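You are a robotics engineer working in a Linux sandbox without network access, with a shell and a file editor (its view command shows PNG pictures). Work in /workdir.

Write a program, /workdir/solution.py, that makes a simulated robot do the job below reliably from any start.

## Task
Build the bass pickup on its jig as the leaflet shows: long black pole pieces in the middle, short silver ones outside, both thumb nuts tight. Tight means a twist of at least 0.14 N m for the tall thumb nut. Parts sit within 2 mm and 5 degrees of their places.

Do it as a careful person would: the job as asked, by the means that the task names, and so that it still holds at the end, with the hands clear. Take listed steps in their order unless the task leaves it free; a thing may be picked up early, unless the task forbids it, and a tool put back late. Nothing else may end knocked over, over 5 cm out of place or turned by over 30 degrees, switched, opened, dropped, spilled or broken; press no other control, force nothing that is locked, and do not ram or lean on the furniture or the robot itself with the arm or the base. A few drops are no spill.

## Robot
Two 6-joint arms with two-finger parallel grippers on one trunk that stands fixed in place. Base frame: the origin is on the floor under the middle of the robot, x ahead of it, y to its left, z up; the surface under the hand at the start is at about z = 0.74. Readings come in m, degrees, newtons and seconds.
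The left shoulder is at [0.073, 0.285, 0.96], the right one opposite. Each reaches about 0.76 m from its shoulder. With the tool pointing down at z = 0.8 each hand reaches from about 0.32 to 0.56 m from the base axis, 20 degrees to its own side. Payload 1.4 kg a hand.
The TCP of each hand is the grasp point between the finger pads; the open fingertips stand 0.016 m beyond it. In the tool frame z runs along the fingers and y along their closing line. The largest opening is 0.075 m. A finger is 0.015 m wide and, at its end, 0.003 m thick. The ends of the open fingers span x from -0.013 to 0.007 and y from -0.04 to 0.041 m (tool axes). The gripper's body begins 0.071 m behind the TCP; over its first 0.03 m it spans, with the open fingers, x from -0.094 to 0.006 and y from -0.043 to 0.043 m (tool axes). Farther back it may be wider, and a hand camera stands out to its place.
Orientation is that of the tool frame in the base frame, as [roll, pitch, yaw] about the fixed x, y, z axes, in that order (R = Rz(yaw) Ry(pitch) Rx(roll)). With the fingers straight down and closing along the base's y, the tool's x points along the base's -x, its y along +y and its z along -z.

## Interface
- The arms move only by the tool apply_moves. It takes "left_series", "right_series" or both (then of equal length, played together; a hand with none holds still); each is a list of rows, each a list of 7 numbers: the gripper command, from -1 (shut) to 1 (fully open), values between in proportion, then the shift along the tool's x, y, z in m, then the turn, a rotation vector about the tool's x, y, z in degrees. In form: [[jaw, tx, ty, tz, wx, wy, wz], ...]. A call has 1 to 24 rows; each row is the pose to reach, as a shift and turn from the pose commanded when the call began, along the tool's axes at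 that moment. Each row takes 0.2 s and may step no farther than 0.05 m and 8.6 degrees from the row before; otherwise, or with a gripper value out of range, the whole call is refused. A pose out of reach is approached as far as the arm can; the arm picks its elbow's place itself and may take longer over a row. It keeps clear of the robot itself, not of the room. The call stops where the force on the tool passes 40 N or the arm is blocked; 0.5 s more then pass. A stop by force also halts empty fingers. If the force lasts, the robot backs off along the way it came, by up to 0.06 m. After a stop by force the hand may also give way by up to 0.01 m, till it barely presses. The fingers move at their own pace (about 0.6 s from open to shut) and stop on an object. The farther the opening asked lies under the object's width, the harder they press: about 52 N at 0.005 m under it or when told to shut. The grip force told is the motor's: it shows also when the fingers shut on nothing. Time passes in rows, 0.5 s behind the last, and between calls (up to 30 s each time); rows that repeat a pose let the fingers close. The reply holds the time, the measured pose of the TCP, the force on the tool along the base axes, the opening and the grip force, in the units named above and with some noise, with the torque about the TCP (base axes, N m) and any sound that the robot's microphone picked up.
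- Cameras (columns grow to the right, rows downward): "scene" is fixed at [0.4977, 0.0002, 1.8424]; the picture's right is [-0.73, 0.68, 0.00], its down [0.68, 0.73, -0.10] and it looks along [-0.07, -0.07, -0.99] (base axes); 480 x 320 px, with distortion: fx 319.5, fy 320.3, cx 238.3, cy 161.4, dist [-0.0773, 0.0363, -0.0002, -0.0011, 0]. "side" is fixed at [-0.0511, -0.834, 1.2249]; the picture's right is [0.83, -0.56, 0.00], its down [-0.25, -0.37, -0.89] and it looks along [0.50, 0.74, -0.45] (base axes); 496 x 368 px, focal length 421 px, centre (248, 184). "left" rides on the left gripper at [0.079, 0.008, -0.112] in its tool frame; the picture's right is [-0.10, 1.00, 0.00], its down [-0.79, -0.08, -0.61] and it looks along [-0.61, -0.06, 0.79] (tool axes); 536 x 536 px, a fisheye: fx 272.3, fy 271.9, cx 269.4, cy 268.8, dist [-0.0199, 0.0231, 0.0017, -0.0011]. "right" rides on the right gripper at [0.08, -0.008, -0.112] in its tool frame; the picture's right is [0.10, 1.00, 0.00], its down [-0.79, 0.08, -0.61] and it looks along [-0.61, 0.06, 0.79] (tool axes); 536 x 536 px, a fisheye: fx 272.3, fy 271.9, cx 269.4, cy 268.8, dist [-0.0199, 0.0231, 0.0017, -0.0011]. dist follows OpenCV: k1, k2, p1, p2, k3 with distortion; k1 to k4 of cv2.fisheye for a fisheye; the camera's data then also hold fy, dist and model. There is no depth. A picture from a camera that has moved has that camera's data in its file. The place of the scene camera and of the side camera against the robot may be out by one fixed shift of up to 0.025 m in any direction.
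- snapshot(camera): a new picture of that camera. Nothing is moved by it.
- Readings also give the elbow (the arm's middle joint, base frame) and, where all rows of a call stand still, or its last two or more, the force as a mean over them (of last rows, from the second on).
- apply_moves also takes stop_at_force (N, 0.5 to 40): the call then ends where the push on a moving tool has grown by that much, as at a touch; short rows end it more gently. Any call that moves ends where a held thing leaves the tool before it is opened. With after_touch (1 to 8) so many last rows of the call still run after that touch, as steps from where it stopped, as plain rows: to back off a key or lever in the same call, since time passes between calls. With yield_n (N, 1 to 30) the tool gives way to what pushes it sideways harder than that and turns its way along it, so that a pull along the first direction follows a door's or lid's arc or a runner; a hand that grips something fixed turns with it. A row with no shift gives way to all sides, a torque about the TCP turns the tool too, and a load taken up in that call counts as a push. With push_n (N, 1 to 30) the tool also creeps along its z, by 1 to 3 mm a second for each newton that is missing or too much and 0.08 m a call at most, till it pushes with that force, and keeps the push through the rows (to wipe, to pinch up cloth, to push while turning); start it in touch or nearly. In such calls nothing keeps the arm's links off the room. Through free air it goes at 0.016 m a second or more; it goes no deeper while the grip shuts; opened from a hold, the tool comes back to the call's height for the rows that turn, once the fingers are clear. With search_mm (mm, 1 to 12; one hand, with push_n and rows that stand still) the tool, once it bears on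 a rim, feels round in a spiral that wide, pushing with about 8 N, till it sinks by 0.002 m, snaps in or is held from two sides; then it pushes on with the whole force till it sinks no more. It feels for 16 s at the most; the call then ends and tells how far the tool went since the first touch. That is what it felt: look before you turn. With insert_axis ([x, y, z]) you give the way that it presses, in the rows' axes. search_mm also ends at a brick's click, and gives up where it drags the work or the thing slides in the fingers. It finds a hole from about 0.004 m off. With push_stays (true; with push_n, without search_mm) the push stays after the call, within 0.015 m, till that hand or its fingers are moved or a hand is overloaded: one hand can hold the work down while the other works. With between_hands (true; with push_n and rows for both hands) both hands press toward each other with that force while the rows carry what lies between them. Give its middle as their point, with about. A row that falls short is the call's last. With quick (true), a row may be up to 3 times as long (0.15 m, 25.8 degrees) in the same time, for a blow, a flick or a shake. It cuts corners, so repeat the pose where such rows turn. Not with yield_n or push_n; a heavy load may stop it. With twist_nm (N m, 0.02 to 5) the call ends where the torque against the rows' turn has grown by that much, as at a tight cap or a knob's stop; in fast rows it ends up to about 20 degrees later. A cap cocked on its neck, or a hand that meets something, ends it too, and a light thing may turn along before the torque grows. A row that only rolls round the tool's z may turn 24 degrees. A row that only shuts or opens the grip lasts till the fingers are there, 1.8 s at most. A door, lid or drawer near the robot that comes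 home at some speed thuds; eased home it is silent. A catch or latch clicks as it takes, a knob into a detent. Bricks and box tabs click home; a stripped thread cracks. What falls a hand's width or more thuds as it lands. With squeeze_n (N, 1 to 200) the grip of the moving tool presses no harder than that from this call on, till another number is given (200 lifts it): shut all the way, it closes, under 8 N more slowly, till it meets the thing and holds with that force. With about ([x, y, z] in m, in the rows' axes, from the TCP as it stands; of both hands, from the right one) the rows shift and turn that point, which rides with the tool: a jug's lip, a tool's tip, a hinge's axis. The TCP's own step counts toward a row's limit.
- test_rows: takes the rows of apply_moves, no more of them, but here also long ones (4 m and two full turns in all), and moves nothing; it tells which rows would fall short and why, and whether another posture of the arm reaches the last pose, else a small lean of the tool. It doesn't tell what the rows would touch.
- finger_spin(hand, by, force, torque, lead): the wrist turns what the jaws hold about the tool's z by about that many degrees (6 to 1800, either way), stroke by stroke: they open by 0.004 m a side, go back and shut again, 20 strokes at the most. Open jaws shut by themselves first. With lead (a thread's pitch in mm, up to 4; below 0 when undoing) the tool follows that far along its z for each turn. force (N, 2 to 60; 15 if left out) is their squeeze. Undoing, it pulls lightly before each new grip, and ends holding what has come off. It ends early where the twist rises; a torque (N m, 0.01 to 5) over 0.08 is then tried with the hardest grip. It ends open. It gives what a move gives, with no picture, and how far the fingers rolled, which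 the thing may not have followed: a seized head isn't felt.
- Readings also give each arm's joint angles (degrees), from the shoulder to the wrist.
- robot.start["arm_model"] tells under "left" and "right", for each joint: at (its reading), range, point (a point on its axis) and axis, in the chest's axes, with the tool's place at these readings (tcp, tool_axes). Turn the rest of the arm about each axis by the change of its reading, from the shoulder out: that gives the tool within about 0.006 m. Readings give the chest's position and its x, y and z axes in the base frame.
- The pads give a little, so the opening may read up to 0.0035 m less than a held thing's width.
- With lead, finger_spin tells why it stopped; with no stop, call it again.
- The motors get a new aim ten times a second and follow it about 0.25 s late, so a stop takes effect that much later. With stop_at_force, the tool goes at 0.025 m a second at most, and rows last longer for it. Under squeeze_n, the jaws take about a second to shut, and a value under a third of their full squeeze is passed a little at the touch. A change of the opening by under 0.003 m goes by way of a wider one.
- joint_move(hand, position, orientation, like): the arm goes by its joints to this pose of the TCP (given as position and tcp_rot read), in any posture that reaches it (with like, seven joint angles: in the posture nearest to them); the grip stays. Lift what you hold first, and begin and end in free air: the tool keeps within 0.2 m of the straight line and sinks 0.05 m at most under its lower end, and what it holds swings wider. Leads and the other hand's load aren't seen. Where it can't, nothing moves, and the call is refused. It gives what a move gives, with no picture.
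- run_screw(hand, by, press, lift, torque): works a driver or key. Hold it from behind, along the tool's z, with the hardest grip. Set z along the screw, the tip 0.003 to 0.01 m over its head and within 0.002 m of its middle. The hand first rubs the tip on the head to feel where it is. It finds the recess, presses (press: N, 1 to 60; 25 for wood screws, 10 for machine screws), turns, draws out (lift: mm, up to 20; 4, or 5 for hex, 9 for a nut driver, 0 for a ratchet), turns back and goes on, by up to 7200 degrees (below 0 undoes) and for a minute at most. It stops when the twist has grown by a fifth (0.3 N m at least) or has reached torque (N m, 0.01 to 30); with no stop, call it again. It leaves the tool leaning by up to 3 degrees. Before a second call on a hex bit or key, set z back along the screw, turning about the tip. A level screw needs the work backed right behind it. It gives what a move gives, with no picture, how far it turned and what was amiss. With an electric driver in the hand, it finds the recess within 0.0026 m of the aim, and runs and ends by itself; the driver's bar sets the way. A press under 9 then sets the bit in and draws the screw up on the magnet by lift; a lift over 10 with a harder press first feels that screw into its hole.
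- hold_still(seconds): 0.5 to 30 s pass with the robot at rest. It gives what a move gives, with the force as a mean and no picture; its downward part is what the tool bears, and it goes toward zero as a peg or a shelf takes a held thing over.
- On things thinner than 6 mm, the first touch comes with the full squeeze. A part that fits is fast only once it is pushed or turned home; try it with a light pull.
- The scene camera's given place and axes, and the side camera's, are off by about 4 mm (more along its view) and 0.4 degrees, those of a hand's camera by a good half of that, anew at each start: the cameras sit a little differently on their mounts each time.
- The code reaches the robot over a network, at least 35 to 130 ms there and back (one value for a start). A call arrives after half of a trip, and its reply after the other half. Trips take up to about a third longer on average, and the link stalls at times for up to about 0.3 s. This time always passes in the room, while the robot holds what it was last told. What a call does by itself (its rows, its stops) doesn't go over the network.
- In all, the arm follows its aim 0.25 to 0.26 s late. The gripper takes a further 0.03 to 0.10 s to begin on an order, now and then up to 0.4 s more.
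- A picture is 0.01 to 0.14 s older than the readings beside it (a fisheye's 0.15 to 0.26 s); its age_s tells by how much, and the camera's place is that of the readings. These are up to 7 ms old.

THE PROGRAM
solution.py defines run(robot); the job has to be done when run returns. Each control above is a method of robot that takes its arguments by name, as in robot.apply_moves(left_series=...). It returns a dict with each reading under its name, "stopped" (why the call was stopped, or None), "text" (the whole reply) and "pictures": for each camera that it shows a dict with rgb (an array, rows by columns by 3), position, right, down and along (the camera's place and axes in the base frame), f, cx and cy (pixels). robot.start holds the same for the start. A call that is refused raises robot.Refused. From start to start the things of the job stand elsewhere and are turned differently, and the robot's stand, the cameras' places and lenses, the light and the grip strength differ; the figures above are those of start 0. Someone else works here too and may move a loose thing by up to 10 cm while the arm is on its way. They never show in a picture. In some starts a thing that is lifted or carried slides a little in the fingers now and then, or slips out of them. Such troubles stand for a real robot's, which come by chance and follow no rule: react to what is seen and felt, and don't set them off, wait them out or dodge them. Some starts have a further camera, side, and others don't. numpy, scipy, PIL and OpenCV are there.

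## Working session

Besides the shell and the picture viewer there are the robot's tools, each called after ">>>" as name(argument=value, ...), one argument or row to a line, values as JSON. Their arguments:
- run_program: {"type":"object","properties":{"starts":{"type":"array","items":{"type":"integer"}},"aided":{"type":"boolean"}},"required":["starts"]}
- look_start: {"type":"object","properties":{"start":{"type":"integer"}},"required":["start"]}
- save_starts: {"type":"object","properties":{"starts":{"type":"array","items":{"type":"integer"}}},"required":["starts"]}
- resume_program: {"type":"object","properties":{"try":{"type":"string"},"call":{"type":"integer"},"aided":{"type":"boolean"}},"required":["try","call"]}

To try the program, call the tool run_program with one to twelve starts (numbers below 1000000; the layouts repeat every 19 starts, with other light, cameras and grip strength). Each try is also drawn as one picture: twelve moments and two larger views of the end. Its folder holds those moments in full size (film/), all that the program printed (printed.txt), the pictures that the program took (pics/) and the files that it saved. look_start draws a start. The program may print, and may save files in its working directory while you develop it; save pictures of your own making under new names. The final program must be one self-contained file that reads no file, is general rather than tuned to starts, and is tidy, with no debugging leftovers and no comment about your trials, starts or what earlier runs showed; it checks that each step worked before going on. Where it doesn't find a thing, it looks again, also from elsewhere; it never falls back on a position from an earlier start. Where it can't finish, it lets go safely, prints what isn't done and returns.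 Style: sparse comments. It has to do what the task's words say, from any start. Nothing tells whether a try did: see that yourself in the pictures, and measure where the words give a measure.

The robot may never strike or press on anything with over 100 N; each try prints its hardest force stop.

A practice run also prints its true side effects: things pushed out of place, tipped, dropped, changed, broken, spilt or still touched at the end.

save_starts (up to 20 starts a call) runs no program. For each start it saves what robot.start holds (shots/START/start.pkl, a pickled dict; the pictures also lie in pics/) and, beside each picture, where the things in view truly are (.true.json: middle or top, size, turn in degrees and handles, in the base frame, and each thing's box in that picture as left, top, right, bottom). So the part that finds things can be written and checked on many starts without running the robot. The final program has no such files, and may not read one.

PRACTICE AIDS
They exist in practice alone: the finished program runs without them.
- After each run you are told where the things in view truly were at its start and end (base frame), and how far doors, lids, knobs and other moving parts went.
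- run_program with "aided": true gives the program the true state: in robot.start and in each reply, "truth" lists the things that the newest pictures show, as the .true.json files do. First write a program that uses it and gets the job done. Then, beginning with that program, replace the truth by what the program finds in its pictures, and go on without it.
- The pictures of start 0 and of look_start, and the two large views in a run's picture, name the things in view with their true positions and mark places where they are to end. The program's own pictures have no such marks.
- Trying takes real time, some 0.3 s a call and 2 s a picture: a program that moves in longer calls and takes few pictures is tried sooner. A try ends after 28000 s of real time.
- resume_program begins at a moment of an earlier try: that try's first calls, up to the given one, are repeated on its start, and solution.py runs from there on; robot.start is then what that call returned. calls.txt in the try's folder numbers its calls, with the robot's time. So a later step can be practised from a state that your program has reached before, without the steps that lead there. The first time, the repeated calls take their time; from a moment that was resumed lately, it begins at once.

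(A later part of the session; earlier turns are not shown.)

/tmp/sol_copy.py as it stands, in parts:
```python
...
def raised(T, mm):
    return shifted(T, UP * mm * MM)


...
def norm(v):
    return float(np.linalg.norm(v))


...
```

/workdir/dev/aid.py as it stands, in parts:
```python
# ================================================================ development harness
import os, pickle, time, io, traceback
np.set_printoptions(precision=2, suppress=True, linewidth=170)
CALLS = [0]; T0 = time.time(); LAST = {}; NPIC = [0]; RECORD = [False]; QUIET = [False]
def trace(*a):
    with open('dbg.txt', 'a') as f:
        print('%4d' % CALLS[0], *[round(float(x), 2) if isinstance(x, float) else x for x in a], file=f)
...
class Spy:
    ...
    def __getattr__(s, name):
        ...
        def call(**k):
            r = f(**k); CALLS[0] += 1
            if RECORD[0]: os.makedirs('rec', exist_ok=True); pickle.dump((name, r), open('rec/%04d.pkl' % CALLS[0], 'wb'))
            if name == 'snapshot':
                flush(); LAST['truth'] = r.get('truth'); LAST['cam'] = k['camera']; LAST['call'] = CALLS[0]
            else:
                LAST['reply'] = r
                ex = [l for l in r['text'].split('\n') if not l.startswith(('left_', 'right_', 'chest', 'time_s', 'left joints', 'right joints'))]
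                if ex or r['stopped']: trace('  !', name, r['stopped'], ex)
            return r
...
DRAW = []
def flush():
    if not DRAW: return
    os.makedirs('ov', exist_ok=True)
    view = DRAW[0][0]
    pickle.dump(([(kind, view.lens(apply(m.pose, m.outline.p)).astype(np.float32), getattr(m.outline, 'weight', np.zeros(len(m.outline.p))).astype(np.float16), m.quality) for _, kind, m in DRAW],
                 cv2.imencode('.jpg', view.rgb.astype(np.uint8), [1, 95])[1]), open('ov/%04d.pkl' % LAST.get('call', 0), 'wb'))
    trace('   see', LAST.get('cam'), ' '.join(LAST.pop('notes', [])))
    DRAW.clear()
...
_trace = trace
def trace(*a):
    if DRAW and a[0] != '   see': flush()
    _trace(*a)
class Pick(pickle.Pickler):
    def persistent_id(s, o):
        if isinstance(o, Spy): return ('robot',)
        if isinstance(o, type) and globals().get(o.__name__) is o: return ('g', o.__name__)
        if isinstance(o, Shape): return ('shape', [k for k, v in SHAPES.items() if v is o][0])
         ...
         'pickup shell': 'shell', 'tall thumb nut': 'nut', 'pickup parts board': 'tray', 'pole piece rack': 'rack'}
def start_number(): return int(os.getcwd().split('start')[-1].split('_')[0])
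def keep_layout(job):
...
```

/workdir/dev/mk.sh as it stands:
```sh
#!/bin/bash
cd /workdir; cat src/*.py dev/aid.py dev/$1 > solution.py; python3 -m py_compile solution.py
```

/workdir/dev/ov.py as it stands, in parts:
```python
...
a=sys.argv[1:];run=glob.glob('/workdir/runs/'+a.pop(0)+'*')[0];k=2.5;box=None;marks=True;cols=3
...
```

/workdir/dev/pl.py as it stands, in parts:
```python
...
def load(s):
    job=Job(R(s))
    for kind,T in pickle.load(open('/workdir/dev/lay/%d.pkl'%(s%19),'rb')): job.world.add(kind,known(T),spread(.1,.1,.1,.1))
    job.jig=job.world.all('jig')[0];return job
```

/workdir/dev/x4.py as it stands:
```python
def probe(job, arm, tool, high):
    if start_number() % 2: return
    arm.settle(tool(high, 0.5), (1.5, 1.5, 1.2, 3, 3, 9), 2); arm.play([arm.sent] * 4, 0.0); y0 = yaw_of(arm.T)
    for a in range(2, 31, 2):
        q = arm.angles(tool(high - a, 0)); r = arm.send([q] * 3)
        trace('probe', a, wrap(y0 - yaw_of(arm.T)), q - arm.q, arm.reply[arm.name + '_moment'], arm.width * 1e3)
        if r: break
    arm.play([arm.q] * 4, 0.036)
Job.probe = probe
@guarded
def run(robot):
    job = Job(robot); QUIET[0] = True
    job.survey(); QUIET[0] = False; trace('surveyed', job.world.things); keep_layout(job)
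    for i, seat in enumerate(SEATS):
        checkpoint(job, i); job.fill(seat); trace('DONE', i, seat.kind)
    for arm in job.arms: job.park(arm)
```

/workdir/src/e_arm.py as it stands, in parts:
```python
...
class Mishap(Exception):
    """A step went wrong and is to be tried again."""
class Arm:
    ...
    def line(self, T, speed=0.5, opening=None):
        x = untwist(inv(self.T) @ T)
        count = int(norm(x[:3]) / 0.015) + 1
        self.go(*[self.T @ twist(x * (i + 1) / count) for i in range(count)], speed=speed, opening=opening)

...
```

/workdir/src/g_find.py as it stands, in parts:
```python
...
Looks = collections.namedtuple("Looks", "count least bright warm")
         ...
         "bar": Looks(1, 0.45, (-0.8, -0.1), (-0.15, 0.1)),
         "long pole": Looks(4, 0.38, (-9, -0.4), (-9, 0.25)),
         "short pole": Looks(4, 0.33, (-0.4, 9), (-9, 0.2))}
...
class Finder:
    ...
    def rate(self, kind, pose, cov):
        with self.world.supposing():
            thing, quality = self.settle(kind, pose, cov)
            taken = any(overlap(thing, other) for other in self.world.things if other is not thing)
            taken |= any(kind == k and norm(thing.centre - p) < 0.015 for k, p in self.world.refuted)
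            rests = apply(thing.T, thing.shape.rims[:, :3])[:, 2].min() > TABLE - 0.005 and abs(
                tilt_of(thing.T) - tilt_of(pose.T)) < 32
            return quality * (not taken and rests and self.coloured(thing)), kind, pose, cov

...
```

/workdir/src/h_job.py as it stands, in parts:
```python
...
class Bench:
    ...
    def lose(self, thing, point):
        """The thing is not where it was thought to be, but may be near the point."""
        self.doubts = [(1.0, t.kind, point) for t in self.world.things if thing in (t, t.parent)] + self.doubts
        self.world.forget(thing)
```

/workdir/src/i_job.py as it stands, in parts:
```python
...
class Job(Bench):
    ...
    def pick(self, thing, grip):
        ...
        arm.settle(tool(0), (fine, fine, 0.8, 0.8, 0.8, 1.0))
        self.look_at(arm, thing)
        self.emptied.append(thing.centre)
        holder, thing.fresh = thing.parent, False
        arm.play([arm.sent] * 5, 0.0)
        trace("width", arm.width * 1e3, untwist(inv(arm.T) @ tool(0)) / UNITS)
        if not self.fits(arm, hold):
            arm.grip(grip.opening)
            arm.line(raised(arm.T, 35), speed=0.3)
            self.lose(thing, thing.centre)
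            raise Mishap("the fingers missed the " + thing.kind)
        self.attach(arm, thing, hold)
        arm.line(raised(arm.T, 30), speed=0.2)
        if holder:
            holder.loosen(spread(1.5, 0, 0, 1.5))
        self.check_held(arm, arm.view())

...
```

```bash
cd /workdir; python3 - <<'EOF'
p='src/g_find.py';s=open(p).read()
s=s.replace('''            taken |= any(kind == k and norm(thing.centre - p) < 0.015 for k, p in self.world.refuted)
''','''            quality *= 0.85 ** sum(kind == k and norm(thing.centre - p) < 0.008 for k, p in self.world.refuted)
''').replace('Looks(4, 0.38,','Looks(4, 0.42,')
open(p,'w').write(s)
p='src/i_job.py';s=open(p).read()
s=s.replace('''            arm.line(raised(arm.T, 35), speed=0.3)
            self.lose(thing, thing.centre)
            raise Mishap("the fingers missed''','''            arm.line(raised(arm.T, 35), speed=0.3)
            self.world.refuted.append((thing.kind, thing.centre))
            self.lose(thing, thing.centre)
            raise Mishap("the fingers missed''')
open(p,'w').write(s)
p='dev/aid.py';s=open(p).read()
s=s.replace('''    if DRAW and a[0] != '   see': flush()
    _trace(*a)
''','''    if DRAW and a[0] != '   see': flush()
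    _trace(*a)
    if a[0] == 'MISHAP':
        LIMIT[0] -= 1
        if LIMIT[0] < 0: raise SystemError('too many mishaps')
''').replace("QUIET = [False]","QUIET = [False]; LIMIT = [5, 3600]")
s=s.replace("r = f(**k); CALLS[0] += 1","if time.time() - T0 > LIMIT[1]: raise SystemError('too long')\n            r = f(**k); CALLS[0] += 1")
s=s.replace('''def start_number()''','''_search_at = Bench.search_at
def search_at(s, point, kind):
    q = QUIET[0]; trace('search_at', point, kind); QUIET[0] = True; _search_at(s, point, kind); QUIET[0] = q
Bench.search_at = search_at
def start_number()''')
open(p,'w').write(s)
EOF
cd dev; ./mk.sh x4.py; python3 fake.py 5
```

```text
5 time 1025 calls 423 pics 219
```

>>> run_program(
  starts=[0,3,13,2,17,6],
  aided=true,
)

```text
start 0: the program ran to its end; ended at 514 s after 333 calls; force stops 0; side effects: none; picture: runs/015_start0/film.png
truly, at the start (base frame, m): pickup base plate middle [0.33, -0.014, 0.757], turned 71.0 degrees; ferrite bar middle [0.607, -0.028, 0.743], turned -126.0 degrees; maple spacer middle [0.462, 0.18, 0.757], turned 3.0 degrees; pickup coil middle [0.328, 0.077, 0.746], turned -64.0 degrees; maple spacer middle [0.466, 0.116, 0.757], turned 3.0 degrees; pickup coil middle [0.464, 0.296, 0.746], turned -90.0 degrees; short pole piece middle [0.405, -0.171, 0.752], turned -15.0 degrees; long pole piece middle [0.44, -0.298, 0.759], turned -69.0 degrees; long pole piece middle [0.461, -0.354, 0.759], turned -69.0 degrees; short pole piece middle [0.45, -0.326, 0.757], turned -69.0 degrees; short pole piece middle [0.472, -0.286, 0.757], turned -69.0 degrees; long pole piece middle [0.461, -0.258, 0.759], turned -69.0 degrees; long pole piece middle [0.482, -0.314, 0.759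], turned -69.0 degrees; short pole piece middle [0.493, -0.342, 0.757], turned -69.0 degrees; pickup shell middle [0.69, -0.354, 0.751], turned 54.0 degrees; tall thumb nut middle [0.423, -0.515, 0.754], turned -147.0 degrees
truly, at the end (base frame, m): pickup base plate middle [0.432, -0.12, 0.759], turned 90.0 degrees; ferrite bar middle [0.607, -0.028, 0.743], turned -126.0 degrees; maple spacer middle [0.501, -0.117, 0.763], turned 91.0 degrees; pickup coil middle [0.328, 0.077, 0.746], turned -64.0 degrees; maple spacer middle [0.433, -0.159, 0.755], turned -90.0 degrees; pickup coil middle [0.464, 0.296, 0.746], turned -90.0 degrees; short pole piece middle [0.405, -0.171, 0.752], turned -14.0 degrees; long pole piece middle [0.44, -0.298, 0.759], turned -69.0 degrees; long pole piece middle [0.461, -0.354, 0.759], turned -69.0 degrees; short pole piece middle [0.45, -0.326, 0.757], turned -69.0 degrees; short pole piece middle [0.472, -0.286, 0.757], turned -69.0 degrees; long pole piece middle [0.461, -0.258, 0.759], turned -69.0 degrees; long pole piece middle [0.482, -0.314, 0.759], turned -69.0 degrees; short pole piece middle [0.493, -0.342, 0.757], turned -69.0 degrees; pickup shell middle [0.69, -0.354, 0.751], turned 54.0 degrees; tall thumb nut middle [0.423, -0.515, 0.754], turned -147.0 degrees
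trying again: the spacer does not go into its seat
trying again: the spacer has moved
trying again: stopped in row 3 (right hand): the held thing left the tool
trying again: the spacer is not in its seat
trying again: the spacer is not in its seat
trying again: the spacer is not in its seat
bove exception, another exception occurred:

Traceback (most recent call last):
  File "solution.py", line 1964, in run
    try: f(Spy(robot))
         ~^^^^^^^^^^^^
  File "solution.py", line 1982, in run
    checkpoint(job, i); job.fill(seat); trace('DONE', i, seat.kind)
                        ~~~~~~~~^^^^^^
  File "solution.py", line 1876, in fill
    trace("MISHAP", mishap)
    ~~~~~^^^^^^^^^^^^^^^^^^
  File "solution.py", line 1935, in trace
    if LIMIT[0] < 0: raise SystemError('too many mishaps')
                     ^^^^^^^^^^^^^^^^^^^^^^^^^^^^^^^^^^^^^
SystemError: too many mishaps

start 3: the program ran to its end; ended at 534 s after 297 calls; force stops 0; side effects: none; picture: runs/015_start3/film.png
truly, at the start (base frame, m): pickup base plate middle [0.433, 0.447, 0.749], turned 55.0 degrees; ferrite bar middle [0.566, 0.537, 0.743], turned -127.0 degrees; maple spacer middle [0.537, 0.405, 0.757], turned -2.0 degrees; pickup coil middle [0.416, 0.12, 0.746], turned -8.0 degrees; maple spacer middle [0.535, 0.34, 0.757], turned -2.0 degrees; pickup coil middle [0.662, 0.195, 0.746], turned 62.0 degrees; short pole piece middle [0.425, -0.005, 0.757], turned -70.0 degrees; long pole piece middle [0.435, -0.033, 0.759], turned -70.0 degrees; long pole piece middle [0.456, -0.089, 0.759], turned -70.0 degrees; short pole piece middle [0.446, -0.061, 0.757], turned -70.0 degrees; short pole piece middle [0.467, -0.021, 0.757], turned -70.0 degrees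; long pole piece middle [0.457, 0.007, 0.759], turned -70.0 degrees; long pole piece middle [0.477, -0.049, 0.759], turned -70.0 degrees; short pole piece middle [0.488, -0.078, 0.757], turned -70.0 degrees; pickup shell middle [0.641, 0.03, 0.751], turned 93.0 degrees; tall thumb nut middle [0.509, -0.225, 0.754], turned -174.0 degrees
truly, at the end (base frame, m): pickup base plate middle [0.55, 0.119, 0.769], turned -90.0 degrees; ferrite bar middle [0.566, 0.537, 0.743], turned -127.0 degrees; maple spacer middle [0.55, 0.158, 0.765], turned 90.0 degrees; pickup coil middle [0.416, 0.12, 0.746], turned -8.0 degrees; maple spacer middle [0.534, 0.173, 0.764], turned 89.0 degrees; pickup coil middle [0.662, 0.195, 0.746], turned 62.0 degrees; short pole piece middle [0.425, -0.005, 0.757], turned -70.0 degrees; long pole piece middle [0.435, -0.033, 0.759], turned -70.0 degrees; long pole piece middle [0.456, -0.089, 0.759], turned -70.0 degrees; short pole piece middle [0.446, -0.061, 0.757], turned -70.0 degrees; short pole piece middle [0.467, -0.021, 0.757], turned -70.0 degrees; long pole piece middle [0.457, 0.007, 0.759], turned -70.0 degrees; long pole piece middle [0.477, -0.049, 0.759], turned -70.0 degrees; short pole piece middle [0.488, -0.078, 0.757], turned -70.0 degrees; pickup shell middle [0.641, 0.03, 0.751], turned 93.0 degrees; tall thumb nut middle [0.509, -0.225, 0.754], turned -174.0 degrees
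trying again: the spacer is not in its seat
~~~~~~^^^^^^
  File "solution.py", line 1873, in fill
    self.advance(seat)
    ~~~~~~~~~~~~^^^^^^
  File "solution.py", line 1841, in advance
    thing, way, via = self.choose(seat)
                      ~~~~~~~~~~~^^^^^^
  File "solution.py", line 1825, in choose
    planners = [(thing, Planner(self.world, self.arms, thing)) for thing in self.find(seat.kind)]
                                                                            ~~~~~~~~~^^^^^^^^^^^
  File "solution.py", line 1528, in find
    raise Failure("no " + kind + " is to be found")
<run_path>.Failure: no spacer is to be found

start 13: the program ran to its end; ended at 1078 s after 631 calls; force stops 0; side effects: none; picture: runs/015_start13/film.png
truly, at the start (base frame, m): pickup base plate middle [0.408, 0.235, 0.749], turned -95.0 degrees; ferrite bar middle [0.616, -0.017, 0.743], turned -9.0 degrees; maple spacer middle [0.515, 0.309, 0.757], turned 0.0 degrees; pickup coil middle [0.653, 0.389, 0.746], turned 156.0 degrees; maple spacer middle [0.515, 0.244, 0.757], turned 0.0 degrees; pickup coil middle [0.382, 0.476, 0.746], turned -47.0 degrees; short pole piece middle [0.414, -0.134, 0.757], turned -62.0 degrees; long pole piece middle [0.428, -0.16, 0.759], turned -62.0 degrees; long pole piece middle [0.457, -0.213, 0.759], turned -62.0 degrees; short pole piece middle [0.443, -0.187, 0.757], turned -62.0 degrees; short pole piece middle [0.458, -0.144, 0.757], turned -62.0 degrees; long pole piece middle [0.444, -0.118, 0.759], turned -62.0 degrees; long pole piece middle [0.473, -0.17, 0.759], turned -62.0 degrees; short pole piece middle [0.487, -0.197, 0.757], turned -62.0 degrees; pickup shell middle [0.461, -0.321,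 0.751], turned 158.0 degrees; tall thumb nut middle [0.364, -0.227, 0.754], turned -53.0 degrees
truly, at the end (base frame, m): pickup base plate middle [0.5, 0.069, 0.769], turned -90.0 degrees; ferrite bar middle [0.5, 0.068, 0.765], turned 90.0 degrees; maple spacer middle [0.5, 0.03, 0.765], turned 90.0 degrees; pickup coil middle [0.653, 0.389, 0.746], turned 156.0 degrees; maple spacer middle [0.5, 0.109, 0.765], turned 90.0 degrees; pickup coil middle [0.382, 0.476, 0.746], turned -47.0 degrees; short pole piece middle [0.414, -0.134, 0.757], turned -62.0 degrees; long pole piece middle [0.428, -0.16, 0.759], turned -62.0 degrees; long pole piece middle [0.457, -0.213, 0.759], turned -62.0 degrees; short pole piece middle [0.443, -0.187, 0.757], turned -62.0 degrees; short pole piece middle [0.458, -0.144, 0.757], turned -62.0 degrees; long pole piece middle [0.444, -0.118, 0.759], turned -62.0 degrees; long pole piece middle [0.473, -0.17, 0.759], turned -62.0 degrees; short pole piece middle [0.487, -0.197, 0.757], turned -62.0 degrees; pickup shell middle [0.461, -0.321, 0.751], turned 158.0 degrees; tall thumb nut middle [0.364, -0.227, 0.754], turned -53.0 degrees
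trying again: the fingers missed the bar
trying again: the bar does not go into its seat
trying again: the bar does not go into its seat
trying again: the bar is not in its seat
trying again: the fingers missed the bar
trying again: the bar has moved
bove exception, another exception occurred:

Traceback (most recent call last):
  File "solution.py", line 1964, in run
    try: f(Spy(robot))
         ~^^^^^^^^^^^^
  File "solution.py", line 1982, in run
    checkpoint(job, i); job.fill(seat); trace('DONE', i, seat.kind)
                        ~~~~~~~~^^^^^^
  File "solution.py", line 1876, in fill
    trace("MISHAP", mishap)
    ~~~~~^^^^^^^^^^^^^^^^^^
  File "solution.py", line 1935, in trace
    if LIMIT[0] < 0: raise SystemError('too many mishaps')
                     ^^^^^^^^^^^^^^^^^^^^^^^^^^^^^^^^^^^^^
SystemError: too many mishaps

start 2: the program ran to its end; ended at 545 s after 293 calls; force stops 0; side effects: none; picture: runs/015_start2/film.png
truly, at the start (base frame, m): pickup base plate middle [0.36, 0.251, 0.759], turned -98.0 degrees; ferrite bar middle [0.387, 0.016, 0.743], turned 153.0 degrees; maple spacer middle [0.494, 0.19, 0.757], turned -9.0 degrees; pickup coil middle [0.34, 0.265, 0.746], turned -105.0 degrees; maple spacer middle [0.483, 0.126, 0.757], turned -9.0 degrees; pickup coil middle [0.484, 0.31, 0.746], turned 23.0 degrees; short pole piece middle [0.353, -0.193, 0.757], turned -70.0 degrees; long pole piece middle [0.363, -0.221, 0.759], turned -70.0 degrees; long pole piece middle [0.384, -0.277, 0.759], turned -70.0 degrees; short pole piece middle [0.374, -0.249, 0.757], turned -70.0 degrees; short pole piece middle [0.395, -0.209, 0.757], turned -70.0 degrees; long pole piece middle [0.385, -0.181, 0.759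], turned -70.0 degrees; long pole piece middle [0.406, -0.237, 0.759], turned -70.0 degrees; short pole piece middle [0.416, -0.265, 0.757], turned -70.0 degrees; pickup shell middle [0.611, -0.241, 0.751], turned -45.0 degrees; tall thumb nut middle [0.46, -0.397, 0.754], turned -59.0 degrees
truly, at the end (base frame, m): pickup base plate middle [0.432, -0.007, 0.76], turned -95.0 degrees; ferrite bar middle [0.374, 0.02, 0.743], turned 155.0 degrees; maple spacer middle [0.386, 0.123, 0.743], turned 15.0 degrees; pickup coil middle [0.338, 0.265, 0.746], turned -102.0 degrees; maple spacer middle [0.502, 0.123, 0.75], turned 29.0 degrees; pickup coil middle [0.486, 0.311, 0.746], turned 23.0 degrees; short pole piece middle [0.353, -0.193, 0.757], turned -70.0 degrees; long pole piece middle [0.363, -0.221, 0.759], turned -70.0 degrees; long pole piece middle [0.384, -0.277, 0.759], turned -70.0 degrees; short pole piece middle [0.374, -0.249, 0.757], turned -70.0 degrees; short pole piece middle [0.395, -0.209, 0.757], turned -70.0 degrees; long pole piece middle [0.385, -0.181, 0.759], turned -70.0 degrees; long pole piece middle [0.406, -0.237, 0.759], turned -70.0 degrees; short pole piece middle [0.416, -0.265, 0.757], turned -70.0 degrees; pickup shell middle [0.611, -0.241, 0.751], turned -45.0 degrees; tall thumb nut middle [0.46, -0.397, 0.754], turned -59.0 degrees
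trying again: stopped in row 9 (left hand): the held thing left the tool
trying again: the spacer does not go into its seat
trying again: the fingers missed the spacer
trying again: the fingers missed the spacer
trying again: the fingers missed the spacer
trying again: the fingers missed the spacer
bove exception, another exception occurred:

Traceback (most recent call last):
  File "solution.py", line 1964, in run
    try: f(Spy(robot))
         ~^^^^^^^^^^^^
  File "solution.py", line 1982, in run
    checkpoint(job, i); job.fill(seat); trace('DONE', i, seat.kind)
                        ~~~~~~~~^^^^^^
  File "solution.py", line 1876, in fill
    trace("MISHAP", mishap)
    ~~~~~^^^^^^^^^^^^^^^^^^
  File "solution.py", line 1935, in trace
    if LIMIT[0] < 0: raise SystemError('too many mishaps')
                     ^^^^^^^^^^^^^^^^^^^^^^^^^^^^^^^^^^^^^
SystemError: too many mishaps

start 17: the program ran to its end; ended at 875 s after 556 calls; force stops 0; side effects: pu coil is still touched; picture: runs/015_start17/film.png
truly, at the start (base frame, m): pickup base plate middle [0.599, 0.046, 0.753], turned -93.0 degrees; ferrite bar middle [0.559, -0.11, 0.743], turned 56.0 degrees; maple spacer middle [0.437, 0.157, 0.757], turned 0.0 degrees; pickup coil middle [0.267, 0.072, 0.746], turned -172.0 degrees; maple spacer middle [0.437, 0.092, 0.757], turned 0.0 degrees; pickup coil middle [0.412, 0.238, 0.746], turned -8.0 degrees; short pole piece middle [0.344, -0.177, 0.757], turned -63.0 degrees; long pole piece middle [0.357, -0.204, 0.759], turned -63.0 degrees; long pole piece middle [0.385, -0.257, 0.759], turned -63.0 degrees; short pole piece middle [0.371, -0.231, 0.757], turned -63.0 degrees; short pole piece middle [0.388, -0.188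, 0.757], turned -63.0 degrees; long pole piece middle [0.374, -0.162, 0.759], turned -63.0 degrees; long pole piece middle [0.401, -0.215, 0.759], turned -63.0 degrees; short pole piece middle [0.415, -0.242, 0.757], turned -63.0 degrees; pickup shell middle [0.565, -0.391, 0.751], turned -69.0 degrees; tall thumb nut middle [0.269, -0.404, 0.754], turned -151.0 degrees
truly, at the end (base frame, m): pickup base plate middle [0.449, -0.08, 0.77], turned -90.0 degrees; ferrite bar middle [0.449, -0.08, 0.765], turned 89.0 degrees; maple spacer middle [0.449, -0.12, 0.765], turned 89.0 degrees; pickup coil middle [0.438, -0.101, 0.783], turned -91.0 degrees; maple spacer middle [0.45, -0.041, 0.765], turned 90.0 degrees; pickup coil middle [0.412, 0.238, 0.746], turned -8.0 degrees; short pole piece middle [0.344, -0.177, 0.757], turned -63.0 degrees; long pole piece middle [0.357, -0.204, 0.759], turned -63.0 degrees; long pole piece middle [0.385, -0.257, 0.759], turned -63.0 degrees; short pole piece middle [0.371, -0.231, 0.757], turned -63.0 degrees; short pole piece middle [0.388, -0.188, 0.757], turned -63.0 degrees; long pole piece middle [0.374, -0.162, 0.759], turned -63.0 degrees; long pole piece middle [0.401, -0.215, 0.759], turned -63.0 degrees; short pole piece middle [0.415, -0.242, 0.757], turned -63.0 degrees; pickup shell middle [0.565, -0.391, 0.751], turned -69.0 degrees; tall thumb nut middle [0.269, -0.404, 0.754], turned -151.0 degrees
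trying again: the bar is not where it was
trying again: the bar is not in its seat
trying again: no bar can be taken
trying again: the bar does not go into its seat
trying again: the bar does not go into its seat
trying again: the bar does not go into its seat
bove exception, another exception occurred:

Traceback (most recent call last):
  File "solution.py", line 1964, in run
    try: f(Spy(robot))
         ~^^^^^^^^^^^^
  File "solution.py", line 1982, in run
    checkpoint(job, i); job.fill(seat); trace('DONE', i, seat.kind)
                        ~~~~~~~~^^^^^^
  File "solution.py", line 1876, in fill
    trace("MISHAP", mishap)
    ~~~~~^^^^^^^^^^^^^^^^^^
  File "solution.py", line 1935, in trace
    if LIMIT[0] < 0: raise SystemError('too many mishaps')
                     ^^^^^^^^^^^^^^^^^^^^^^^^^^^^^^^^^^^^^
SystemError: too many mishaps

start 6: the program ran to its end; ended at 559 s after 312 calls; force stops 0; side effects: none; picture: runs/015_start6/film.png
truly, at the start (base frame, m): pickup base plate middle [0.337, 0.252, 0.749], turned -39.0 degrees; ferrite bar middle [0.351, 0.084, 0.743], turned 75.0 degrees; maple spacer middle [0.451, 0.329, 0.757], turned 6.0 degrees; pickup coil middle [0.516, 0.427, 0.746], turned 151.0 degrees; maple spacer middle [0.457, 0.264, 0.757], turned 6.0 degrees; pickup coil middle [0.643, 0.476, 0.746], turned 22.0 degrees; short pole piece middle [0.309, -0.024, 0.757], turned -89.0 degrees; long pole piece middle [0.309, -0.054, 0.759], turned -89.0 degrees; long pole piece middle [0.311, -0.114, 0.759], turned -89.0 degrees; short pole piece middle [0.31, -0.084, 0.757], turned -89.0 degrees; short pole piece middle [0.343, -0.053, 0.757], turned -89.0 degrees; long pole piece middle [0.343,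 -0.023, 0.759], turned -89.0 degrees; long pole piece middle [0.344, -0.083, 0.759], turned -89.0 degrees; short pole piece middle [0.345, -0.113, 0.757], turned -89.0 degrees; pickup shell middle [0.537, -0.174, 0.751], turned -122.0 degrees; tall thumb nut middle [0.291, -0.205, 0.754], turned -128.0 degrees
truly, at the end (base frame, m): pickup base plate middle [0.449, 0.121, 0.769], turned -90.0 degrees; ferrite bar middle [0.449, 0.122, 0.765], turned 90.0 degrees; maple spacer middle [0.449, 0.16, 0.765], turned 90.0 degrees; pickup coil middle [0.516, 0.427, 0.746], turned 151.0 degrees; maple spacer middle [0.449, 0.081, 0.765], turned 90.0 degrees; pickup coil middle [0.643, 0.476, 0.746], turned 22.0 degrees; pickup shell middle [0.537, -0.174, 0.751], turned -122.0 degrees; tall thumb nut middle [0.291, -0.205, 0.754], turned -128.0 degrees; tall thumb nut middle [0.477, -0.048, 0.754], turned 104.0 degrees; pickup parts board middle [0.517, 0.303, 0.747], turned -84.0 degrees
trying again: the fingers missed the bar
trying again: the bar is not in its seat
trying again: no bar can be taken
trying again: the bar has moved
trying again: the fingers missed the bar
trying again: the fingers missed the bar
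bove exception, another exception occurred:

Traceback (most recent call last):
  File "solution.py", line 1964, in run
    try: f(Spy(robot))
         ~^^^^^^^^^^^^
  File "solution.py", line 1982, in run
    checkpoint(job, i); job.fill(seat); trace('DONE', i, seat.kind)
                        ~~~~~~~~^^^^^^
  File "solution.py", line 1876, in fill
    trace("MISHAP", mishap)
    ~~~~~^^^^^^^^^^^^^^^^^^
  File "solution.py", line 1935, in trace
    if LIMIT[0] < 0: raise SystemError('too many mishaps')
                     ^^^^^^^^^^^^^^^^^^^^^^^^^^^^^^^^^^^^^
SystemError: too many mishaps
```

```bash
cd /workdir/runs; cat ../dev/ov.py; grep -v -e found 015_start0/dbg.txt | cut -c1-210 | head -70
```

```text
# python3 ov.py RUN call call ... [-z zoom] [-b x0,y0,x1,y1] [-n]
import sys,pickle,glob,cv2,numpy as np
from base import grid,save
a=sys.argv[1:];run=glob.glob('/workdir/runs/'+a.pop(0)+'*')[0];k=2.5;box=None;marks=True;cols=3
while '-z' in a:i=a.index('-z');k=float(a[i+1]);del a[i:i+2]
while '-c' in a:i=a.index('-c');cols=int(a[i+1]);del a[i:i+2]
while '-b' in a:i=a.index('-b');box=list(map(int,a[i+1].split(',')));del a[i:i+2]
if '-n' in a:a.remove('-n');marks=False
ims=[]
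for c in a:
    L,j=pickle.load(open(f'{run}/ov/{int(c):04d}.pkl','rb'));im=cv2.imdecode(j,1)
    x0,y0,x1,y1=box or (165,135,375,315)
    im=cv2.resize((255*(im[y0:y1,x0:x1]/255)**.75).astype(np.uint8),None,fx=k,fy=k,interpolation=cv2.INTER_CUBIC)
    for kind,p,w,q in L if marks else []:
        for (u,v),ww in zip(p,w): cv2.circle(im,(int(((u-x0+.5)*k-.5)*16),int(((v-y0+.5)*k-.5)*16)),9,(0,255,0) if ww>.3 else (255,0,0),-1,cv2.LINE_AA,4)
    cv2.putText(im,c+' '+' '.join('%s%.2f'%(l[0][:2],l[3]) for l in L),(4,14),0,.45,(255,255,0),1,cv2.LINE_AA);ims.append(im)
save('../v/a.png',grid(ims,min(cols,len(ims))))
  30 surveyed [jig(499,-80,-0.8,90,0.0), leaflet(768,-44,132.2,-96,68.6), tray(526,153,0.1,93,0.3), rack(459,-307,0.2,110,0.1), shell(688,-355,0.2,54,0.1), plate(329,-12,8.1,71,6.8), coil(464,297,0.1,90,0.1), c
  30 checkpoint
  30 way plate(329,-12,8.1,71,6.8) <right w34@39 p5 y180 o48 c0.0> <right w34@39 p5 y180 o40 c0.0> False
  34    see right plate:0.65(3.0,0.2)
  36    see right plate:0.64(0.7,0.2)
  38    see right plate:0.63(0.7,0.1)
  39    see right plate:0.61(0.4,0.1)
  39 width 33.9 [ 0.33 -0.01  0.6  -0.24 -0.27  0.4 ]
  43    see right plate:0.59(0.3,0.6)
  45    see right jig:0.62(0.7,0.1) plate:0.62(0.1,0.0)
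  45    see right jig:0.64(1.5,0.2) plate:0.62(0.1,0.0)
  45 aim [-2.07 -1.89  2.8  -0.38 -0.11 -0.02] [2.87 5.24 0.25 0.58 0.29 0.06]
  47    see right jig:0.64(0.3,0.1) plate:0.63(0.0,0.0)
  47 aim [-0.67 -1.05  1.89 -0.23 -0.52 -0.04] [0.61 3.13 0.82 0.37 0.69 0.15]
  49    see right jig:0.64(0.5,0.1) plate:0.62(0.0,0.0)
  49 aim [-0.83  3.35  3.06  0.66 -0.57 -0.08] [ 0.54 -4.15  0.09 -0.27  0.81  0.27]
  51    see right jig:0.65(0.7,0.1) plate:0.63(0.0,0.0)
  51 aim [-0.59 -1.48  3.39 -0.43 -0.67 -0.02] [-0.01  4.87 -0.12  0.67  0.94  0.07]
  53    see right jig:0.65(1.5,0.1) plate:0.63(0.0,0.0)
  53 aim [ 0.2   1.81  3.2   0.09 -0.42  0.14] [-1.37 -1.26  0.    0.22  0.66 -0.47]
  55    see right jig:0.59(0.9,0.1) plate:0.61(0.0,0.0)
  55 sunk [ 0.48 -0.6   7.94 -0.84 -0.62  0.17] -5.06
  57    see right jig:0.60(0.4,0.0) plate:0.63(0.0,0.0)
  57 sunk [ 0.17 -0.41  0.38 -0.14 -0.17  0.08] -4.62
  60    see right jig:0.67(0.6,0.2) plate:0.63(0.8,0.2) plate:0.62(1.0,0.2)
  60 sits plate [0.63 0.62] [ 0.21 -0.78  0.63 -0.16  0.16  0.06]
  60    see right plate:0.61(0.8,0.1)
  60 DONE 0 plate
  60 checkpoint
  61 way spacer(465,116,14.2,93,0.1) <right w8@0 p35 y0 o22 c0.6> <right w8@0 p35 y0 o13 c1.1> False
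  65    see right tray:0.58(1.3,0.2) spacer:0.79(0.3,0.2)
  67    see right tray:0.54(0.9,0.1) spacer:0.69(0.1,0.2)
  69    see right tray:0.52(0.4,0.1) spacer:0.66(0.3,0.1)
  70    see right tray:0.52(1.4,0.2) spacer:0.74(0.1,0.0)
  70 width 6.6 [ 1.19 -0.71  0.28 -0.26  0.02 -0.23]
  74    see right spacer:0.57(0.9,2.0)
  76    see right jig:0.67(2.5,0.2) plate:0.58(0.2,0.3) spacer:0.54(0.1,0.1)
  76    see right jig:0.63(0.6,0.1) plate:0.56(0.1,0.2) spacer:0.49(0.0,0.1)
  76 aim [-2.93  2.13  3.79  0.09  0.51  0.52] [ 8.6  -2.85 -0.37  0.1  -1.06 -0.52]
  78    see right jig:0.65(0.4,0.1) plate:0.59(0.0,0.1) spacer:0.47(0.1,0.1)
  78 aim [ 0.75  0.69  1.84 -0.29 -0.23  0.02] [-0.16 -0.69  0.85  0.32  0.03 -0.02]
  81    see right jig:0.63(0.8,0.1) plate:0.57(0.0,0.1) spacer**:0.57(15.9,15.0)
  81 sunk [ 0.49  0.1  28.55 -0.58 14.83  0.4 ] 12.95
  82   ! apply_moves None ['the right tool went since the first touch: [-0.0002, 0.0, 0.0009]']
  83    see right jig:0.61(2.4,0.3) plate:0.43(0.1,0.1) spacer*:0.63(1.4,0.2)
  83 sunk [ 1.24  0.48 16.14  0.83 11.4  -0.06] 0.54
  87    see right jig:0.59(0.9,0.1) plate:0.35(0.1,0.1) spacer*:0.53(4.4,1.6)
  87    see right jig:0.55(2.1,0.2) plate:0.30(0.2,0.0) spacer*:0.71(5.9,3.6)
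  87 aim [-3.61 -0.47 13.16  1.01 -3.62  0.51] [16.14  6.04 -6.23 -0.16  2.36 -0.5 ]
  89    see right jig:0.56(1.9,0.2) plate:0.29(0.5,0.1) spacer*:0.77(3.2,1.2)
  89 aim [-1.4   0.31 14.29  0.25 -3.44  0.38] [12.38  4.85 -6.93  0.53  2.02 -0.37]
  91    see right jig:0.58(1.5,0.2) plate:0.33(0.4,0.1) spacer*:0.69(2.4,0.9)
  91 aim [-0.59  0.25 14.48  0.21 -3.2   0.32] [10.89  4.99 -7.05  0.57  1.74 -0.31]
  93    see right jig:0.57(0.9,0.1) plate:0.35(0.5,0.1) spacer*:0.75(1.8,0.7)
  93 aim [-0.5   0.48 15.25 -0.24 -3.02  0.15] [11.18  4.79 -7.53  0.99  1.44 -0.14]
  95    see right jig:0.58(0.9,0.1) plate:0.36(0.1,0.0) spacer*:0.57(1.2,0.6)
  95 aim [-0.03  0.02 15.95 -0.58 -2.94 -0.02] [10.68  5.92 -7.97  1.3   1.27  0.03]
  97    see right jig:0.59(0.4,0.1) plate:0.35(0.2,0.1) spacer*:0.58(0.8,0.6)
  97 aim [ 0.81 -0.3  16.4  -0.71 -2.83  0.34] [ 9.25  6.7  -8.25  1.43  1.09 -0.33]
  99    see right jig:0.59(0.5,0.1) plate:0.35(0.1,0.1) spacer:0.57(0.1,0.1)
  99 aim [ 0.7  -0.39 16.44 -0.78 -2.69 -0.07] [ 9.51  6.91 -8.28  1.49  0.93  0.08]
 101    see right jig:0.59(0.3,0.1) plate:0.34(0.1,0.0) spacer:0.58(0.0,0.1)
 101 aim [ 0.72 -0.41 16.42 -0.87 -2.68 -0.04] [ 9.44  6.94 -8.26  1.57  0.92  0.05]
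 103    see right jig:0.59(0.4,0.0) plate:0.35(0.3,0.0) spacer*:0.69(0.5,0.8)
 103 aim [ 0.97 -0.3  16.82 -0.32 -2.47  0.26] [ 9.18  6.87 -8.51  1.13  0.64 -0.25]
 105    see right jig:0.58(0.1,0.0) plate:0.35(0.2,0.0) spacer*:0.75(0.7,1.1)
 105 aim [ 1.21 -1.07 16.56  0.43 -2.48  1.03] [ 8.54  8.34 -8.35  0.49  0.68 -1.02]
 109    see right jig:0.56(1.5,0.2) plate:0.33(0.1,0.1) spacer*:0.76(1.5,0.6)
 109 sunk [ 1.13 -1.29 32.48  0.8  -2.77  1.11] 16.88
 110   ! apply_moves None ['the right tool went since the first touch: [0.0007, -0.0001, 0.0008]']
```

```bash
cd /workdir/dev; python3 ov.py 015_start0 70 76 78 81 83 87 -z 2.4 -b 165,110,375,300; sed -n 76,84p ../runs/015_start0/calls.txt | cut -c1-260
```

```text
76 142.7 s snapshot
77 144.6 s apply_moves
78 144.7 s snapshot
79 146.8 s apply_moves
80 148.1 s apply_moves
81 148.1 s snapshot
82 166.9 s apply_moves
83 167.0 s snapshot
84 169.1 s apply_movesTraceback (most recent call last):
  File "/workdir/dev/ov.py", line 11, in <module>
    L,j=pickle.load(open(f'{run}/ov/{int(c):04d}.pkl','rb'));im=cv2.imdecode(j,1)
                    ~~~~^^^^^^^^^^^^^^^^^^^^^^^^^^^^^^^^^^^
FileNotFoundError: [Errno 2] No such file or directory: '/workdir/runs/015_start0/ov/0070.pkl'
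```

View /workdir/v/a.png

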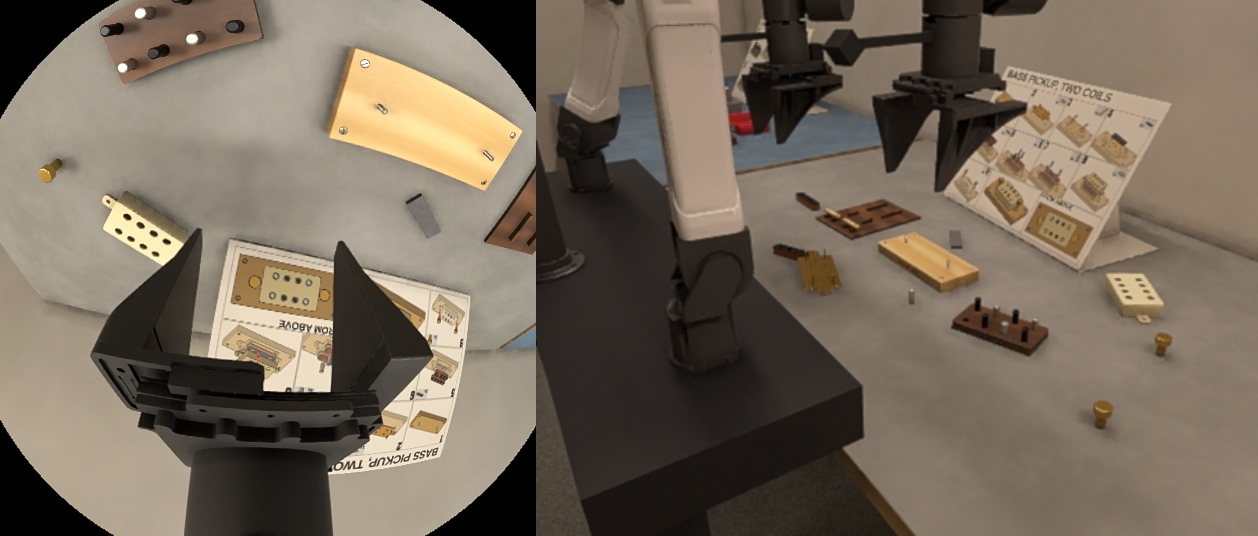

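```bash
cd /workdir/dev; python3 - <<'EOF'
s=open('ov.py').read()
s=s.replace("    L,j=pickle.load(open(f'{run}/ov/{int(c):04d}.pkl','rb'))","    c=str(max(n for n in [int(f[-8:-4]) for f in glob.glob(run+'/ov/*.pkl')] if n<=int(c)))\n    L,j=pickle.load(open(f'{run}/ov/{int(c):04d}.pkl','rb'))")
s=s.replace("ims=[]","import os\nif os.path.exists('../v/a.png'): os.remove('../v/a.png')\nims=[]")
open('ov.py','w').write(s)
s=open('aid.py').read()
s=s.replace("trace('   see', LAST.get('cam'),","trace('   see', LAST.get('call'), LAST.get('cam')[0],")
open('aid.py','w').write(s)
EOF
python3 ov.py 015_start0 70 76 78 81 83 87 -z 2.4 -b 165,110,375,300
```

```text
(no output)
```

View /workdir/v/a.png

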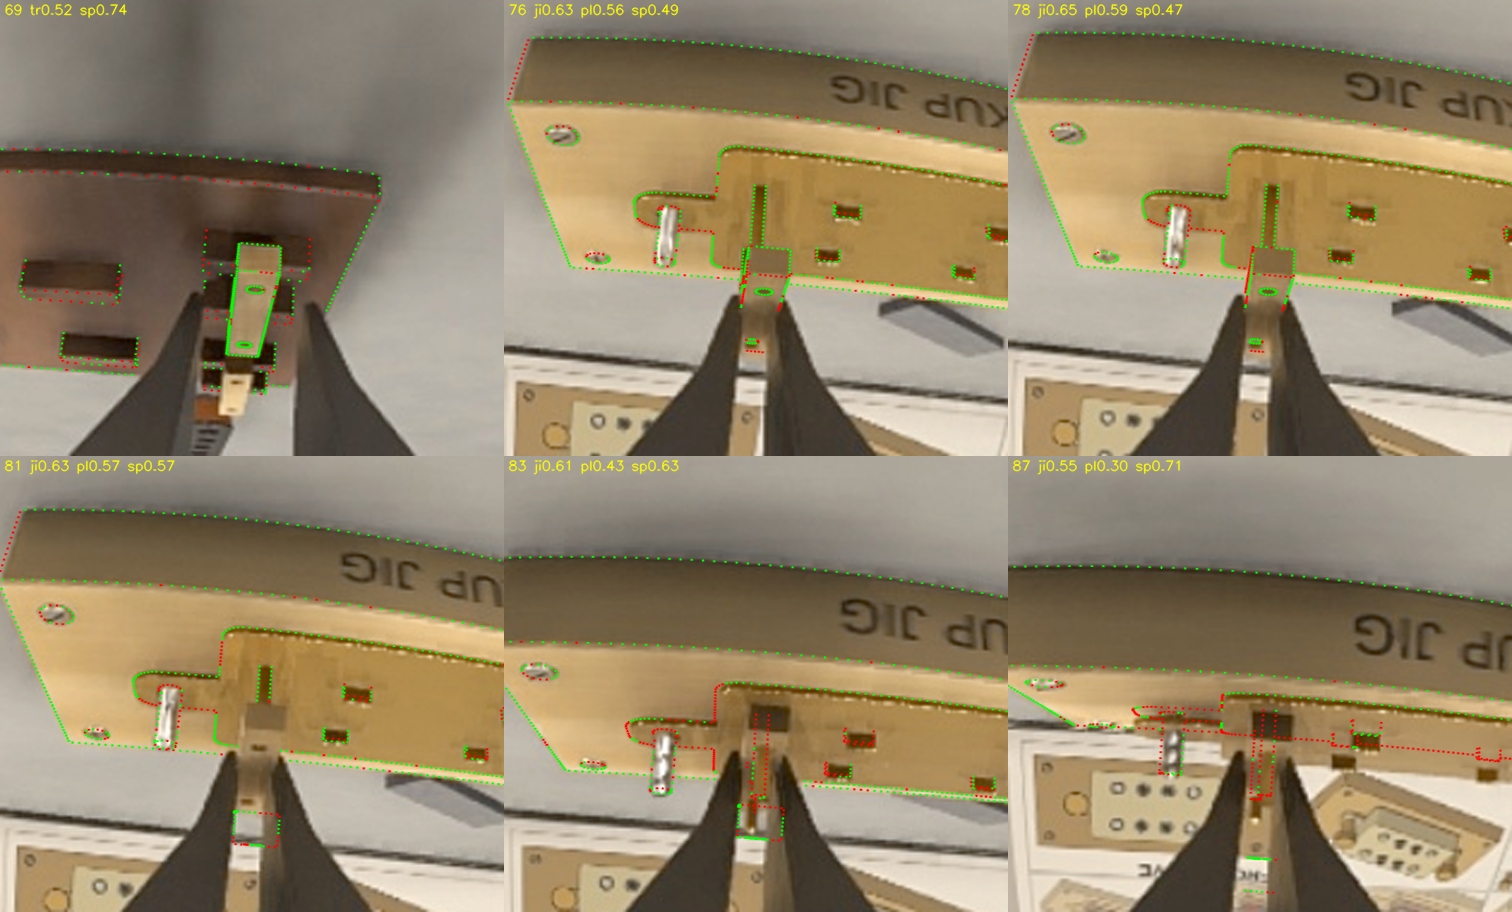

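```bash
cd /workdir/runs; grep -v -e found 015_start3/dbg.txt | cut -c1-170 | awk '$1>60' | head -64
```

```text
  62    see left jig:0.66(0.4,0.0) plate:0.64(0.4,0.2) plate:0.65(0.9,0.7)
  62 sits plate [0.64 0.65] [0.82 0.32 0.35 0.35 0.58 0.2 ]
  62    see left plate:0.63(0.4,0.2)
  62 DONE 0 plate
  62 checkpoint
  63 way spacer(535,341,13.9,88,0.3) <left w8@0 p10 y180 o22 c0.0> <left w8@0 p10 y180 o13 c0.5> False
  67    see left tray:0.69(1.2,0.1) spacer:0.78(0.1,0.1)
  69    see left tray:0.69(0.1,0.0) spacer:0.79(0.1,0.1)
  72    see left tray:0.69(0.7,0.1) spacer:0.77(0.1,0.1)
  73    see left tray:0.67(0.2,0.1) spacer:0.74(0.0,0.1)
  73 width 7.0 [ 0.25  1.15 -1.2   0.58  0.24 -0.16]
  77    see left spacer:0.75(0.1,0.2)
  79    see left jig:0.78(1.1,0.2) plate:0.65(0.5,0.1) spacer:0.69(0.0,0.1)
  79    see left jig:0.77(0.4,0.0) plate:0.65(0.3,0.0) spacer:0.62(0.1,0.1)
  79 aim [ 1.14  2.32  8.87 -0.32 -0.01  0.05] [ 3.83 -6.43 -3.55  0.04 -1.12 -0.06]
  81    see left jig:0.75(1.1,0.1) plate:0.68(0.2,0.0) spacer:0.68(0.0,0.1)
  81 aim [ 2.27 -1.14  5.56 -1.2   0.08 -0.07] [-0.64  1.13 -1.48  0.86 -0.8   0.06]
  83    see left jig:0.75(0.9,0.1) plate:0.61(0.1,0.0) spacer:0.68(0.1,0.1)
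  83 aim [-0.4   1.28  2.69 -0.66  0.72  0.08] [ 2.72 -3.12  0.32  0.48 -1.14 -0.08]
  85    see left jig:0.76(0.5,0.1) plate:0.66(0.1,0.0) spacer:0.68(0.1,0.1)
  85 aim [ 2.21 -1.24  3.33 -1.26  0.16  0.01] [-2.07  1.79 -0.08  0.96 -0.6  -0.01]
  87    see left jig:0.76(0.6,0.1) plate:0.66(0.1,0.0) spacer:0.69(0.1,0.0)
  87 aim [ 0.53  0.54  3.04 -0.91  0.55  0.05] [ 1.1  -1.71  0.1   0.68 -1.   -0.05]
  89    see left jig:0.75(0.8,0.1) plate:0.67(0.1,0.0) spacer:0.68(0.0,0.0)
  89 aim [ 0.21 -0.95  3.13 -1.32  0.65  0.18] [ 1.81  1.24  0.04  1.01 -1.12 -0.18]
  91    see left jig:0.76(0.8,0.1) plate:0.64(0.1,0.0) spacer:0.68(0.1,0.0)
  91 aim [-0.03  1.31  2.16 -0.75  0.65 -0.07] [ 1.61 -3.08  0.65  0.57 -1.    0.07]
  93    see left jig:0.75(1.3,0.2) plate:0.66(0.1,0.0) spacer:0.71(0.0,0.0)
  93 aim [ 0.75 -1.34  1.37 -1.47  0.46  0.13] [-0.52  2.38  1.15  1.19 -0.69 -0.13]
  95    see left jig:0.75(0.8,0.1) plate:0.66(0.1,0.0) spacer:0.69(0.0,0.0)
  95 aim [-0.38  0.6  -0.82 -1.1   0.52 -0.02] [ 0.16 -1.03  2.51  0.94 -0.47  0.02]
  97    see left jig:0.75(0.3,0.1) plate:0.65(0.2,0.0) spacer:0.70(0.0,0.0)
  97 aim [-0.89  0.2   3.26 -1.38  0.11  0.47] [ 4.1  -1.08 -0.03  1.07 -0.54 -0.48]
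 101    see left jig:0.74(1.0,0.1) plate:0.65(0.1,0.0) spacer:0.69(0.0,0.0)
 101 sunk [ 1.8  -0.2  18.07 -1.54 -0.72 -0.03] 2.47
 102   ! apply_moves None ['the left tool went since the first touch: [-0.0001, 0.0004, 0.0001]']
 103    see left jig:0.75(1.4,0.2) plate:0.68(0.1,0.0) spacer:0.67(0.0,0.0)
 103 sunk [ 1.96  0.21 18.09 -1.77 -1.33  0.49] 2.49
 107    see left jig:0.73(0.5,0.1) plate:0.63(0.1,0.0) spacer:0.65(0.0,0.0)
 107    see left jig:0.73(0.3,0.1) plate:0.64(0.1,0.0) spacer:0.64(0.0,0.0)
 107 aim [-8.38  3.13  1.2   0.37  1.6   0.13] [17.63 -6.52  1.25 -0.34 -1.94 -0.13]
 109    see left jig:0.75(0.7,0.1) plate:0.64(0.1,0.0) spacer:0.65(0.0,0.0)
 109 aim [-7.98  2.67  1.06  0.14  1.09  0.04] [16.73 -5.57  1.34 -0.14 -1.35 -0.05]
 111    see left jig:0.74(0.4,0.1) plate:0.63(0.1,0.0) spacer:0.64(0.0,0.0)
 111 aim [-7.08  2.37  1.09  0.21  1.26 -0.12] [14.95 -4.98  1.32 -0.2  -1.54  0.12]
 113    see left jig:0.76(0.7,0.1) plate:0.63(0.1,0.0) spacer:0.66(0.0,0.0)
 113 aim [-6.88  2.1   0.87 -0.05  0.83  0.37] [14.39 -4.39  1.45  0.02 -1.03 -0.37]
 115    see left jig:0.76(0.5,0.1) plate:0.64(0.1,0.0) spacer:0.66(0.0,0.0)
 115 aim [-6.86  2.09  0.97 -0.07  0.89  0.37] [14.41 -4.4   1.4   0.03 -1.11 -0.37]
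 117    see left jig:0.76(0.6,0.1) plate:0.65(0.1,0.0) spacer:0.66(0.0,0.0)
 117 aim [-6.41  1.88  0.96 -0.02  1.09  0.36] [13.52 -3.96  1.4  -0.01 -1.33 -0.36]
 119    see left jig:0.76(0.5,0.0) plate:0.65(0.1,0.0) spacer:0.66(0.0,0.0)
 119 aim [-6.29  1.83  0.86 -0.07  0.82  0.32] [13.2  -3.84  1.46  0.03 -1.03 -0.32]
 121    see left jig:0.75(0.4,0.1) plate:0.65(0.1,0.0) spacer:0.67(0.0,0.0)
 121 aim [-6.17  1.74  0.83 -0.1   0.73  0.27] [12.95 -3.66  1.48  0.06 -0.92 -0.27]
 123    see left jig:0.76(0.3,0.0) plate:0.66(0.1,0.0) spacer:0.65(0.0,0.0)
 123 aim [-5.78  1.79  1.   -0.07  0.67 -0.06] [12.29 -3.79  1.37  0.03 -0.87  0.06]
 125    see left jig:0.76(0.6,0.1) plate:0.65(0.1,0.0) spacer:0.67(0.0,0.0)
 125 aim [-5.51  1.62  0.65 -0.24  0.25  0.04] [11.5  -3.39  1.6   0.18 -0.36 -0.04]
 129    see left jig:0.74(1.7,0.2) plate:0.66(0.1,0.0) spacer:0.66(0.0,0.0)
 129 sunk [-5.33  1.54 17.84 -0.34  0.08 -0.06] 2.24
 130   ! apply_moves None ['the left tool went since the first touch: [-0.0001, 0.0003, 0.0002]']
 131    see left jig:0.76(0.3,0.0) plate:0.62(0.1,0.0) spacer:0.66(0.0,0.0)
 131 sunk [-5.87  1.89 18.46 -0.15  0.62 -1.16] 2.86
```

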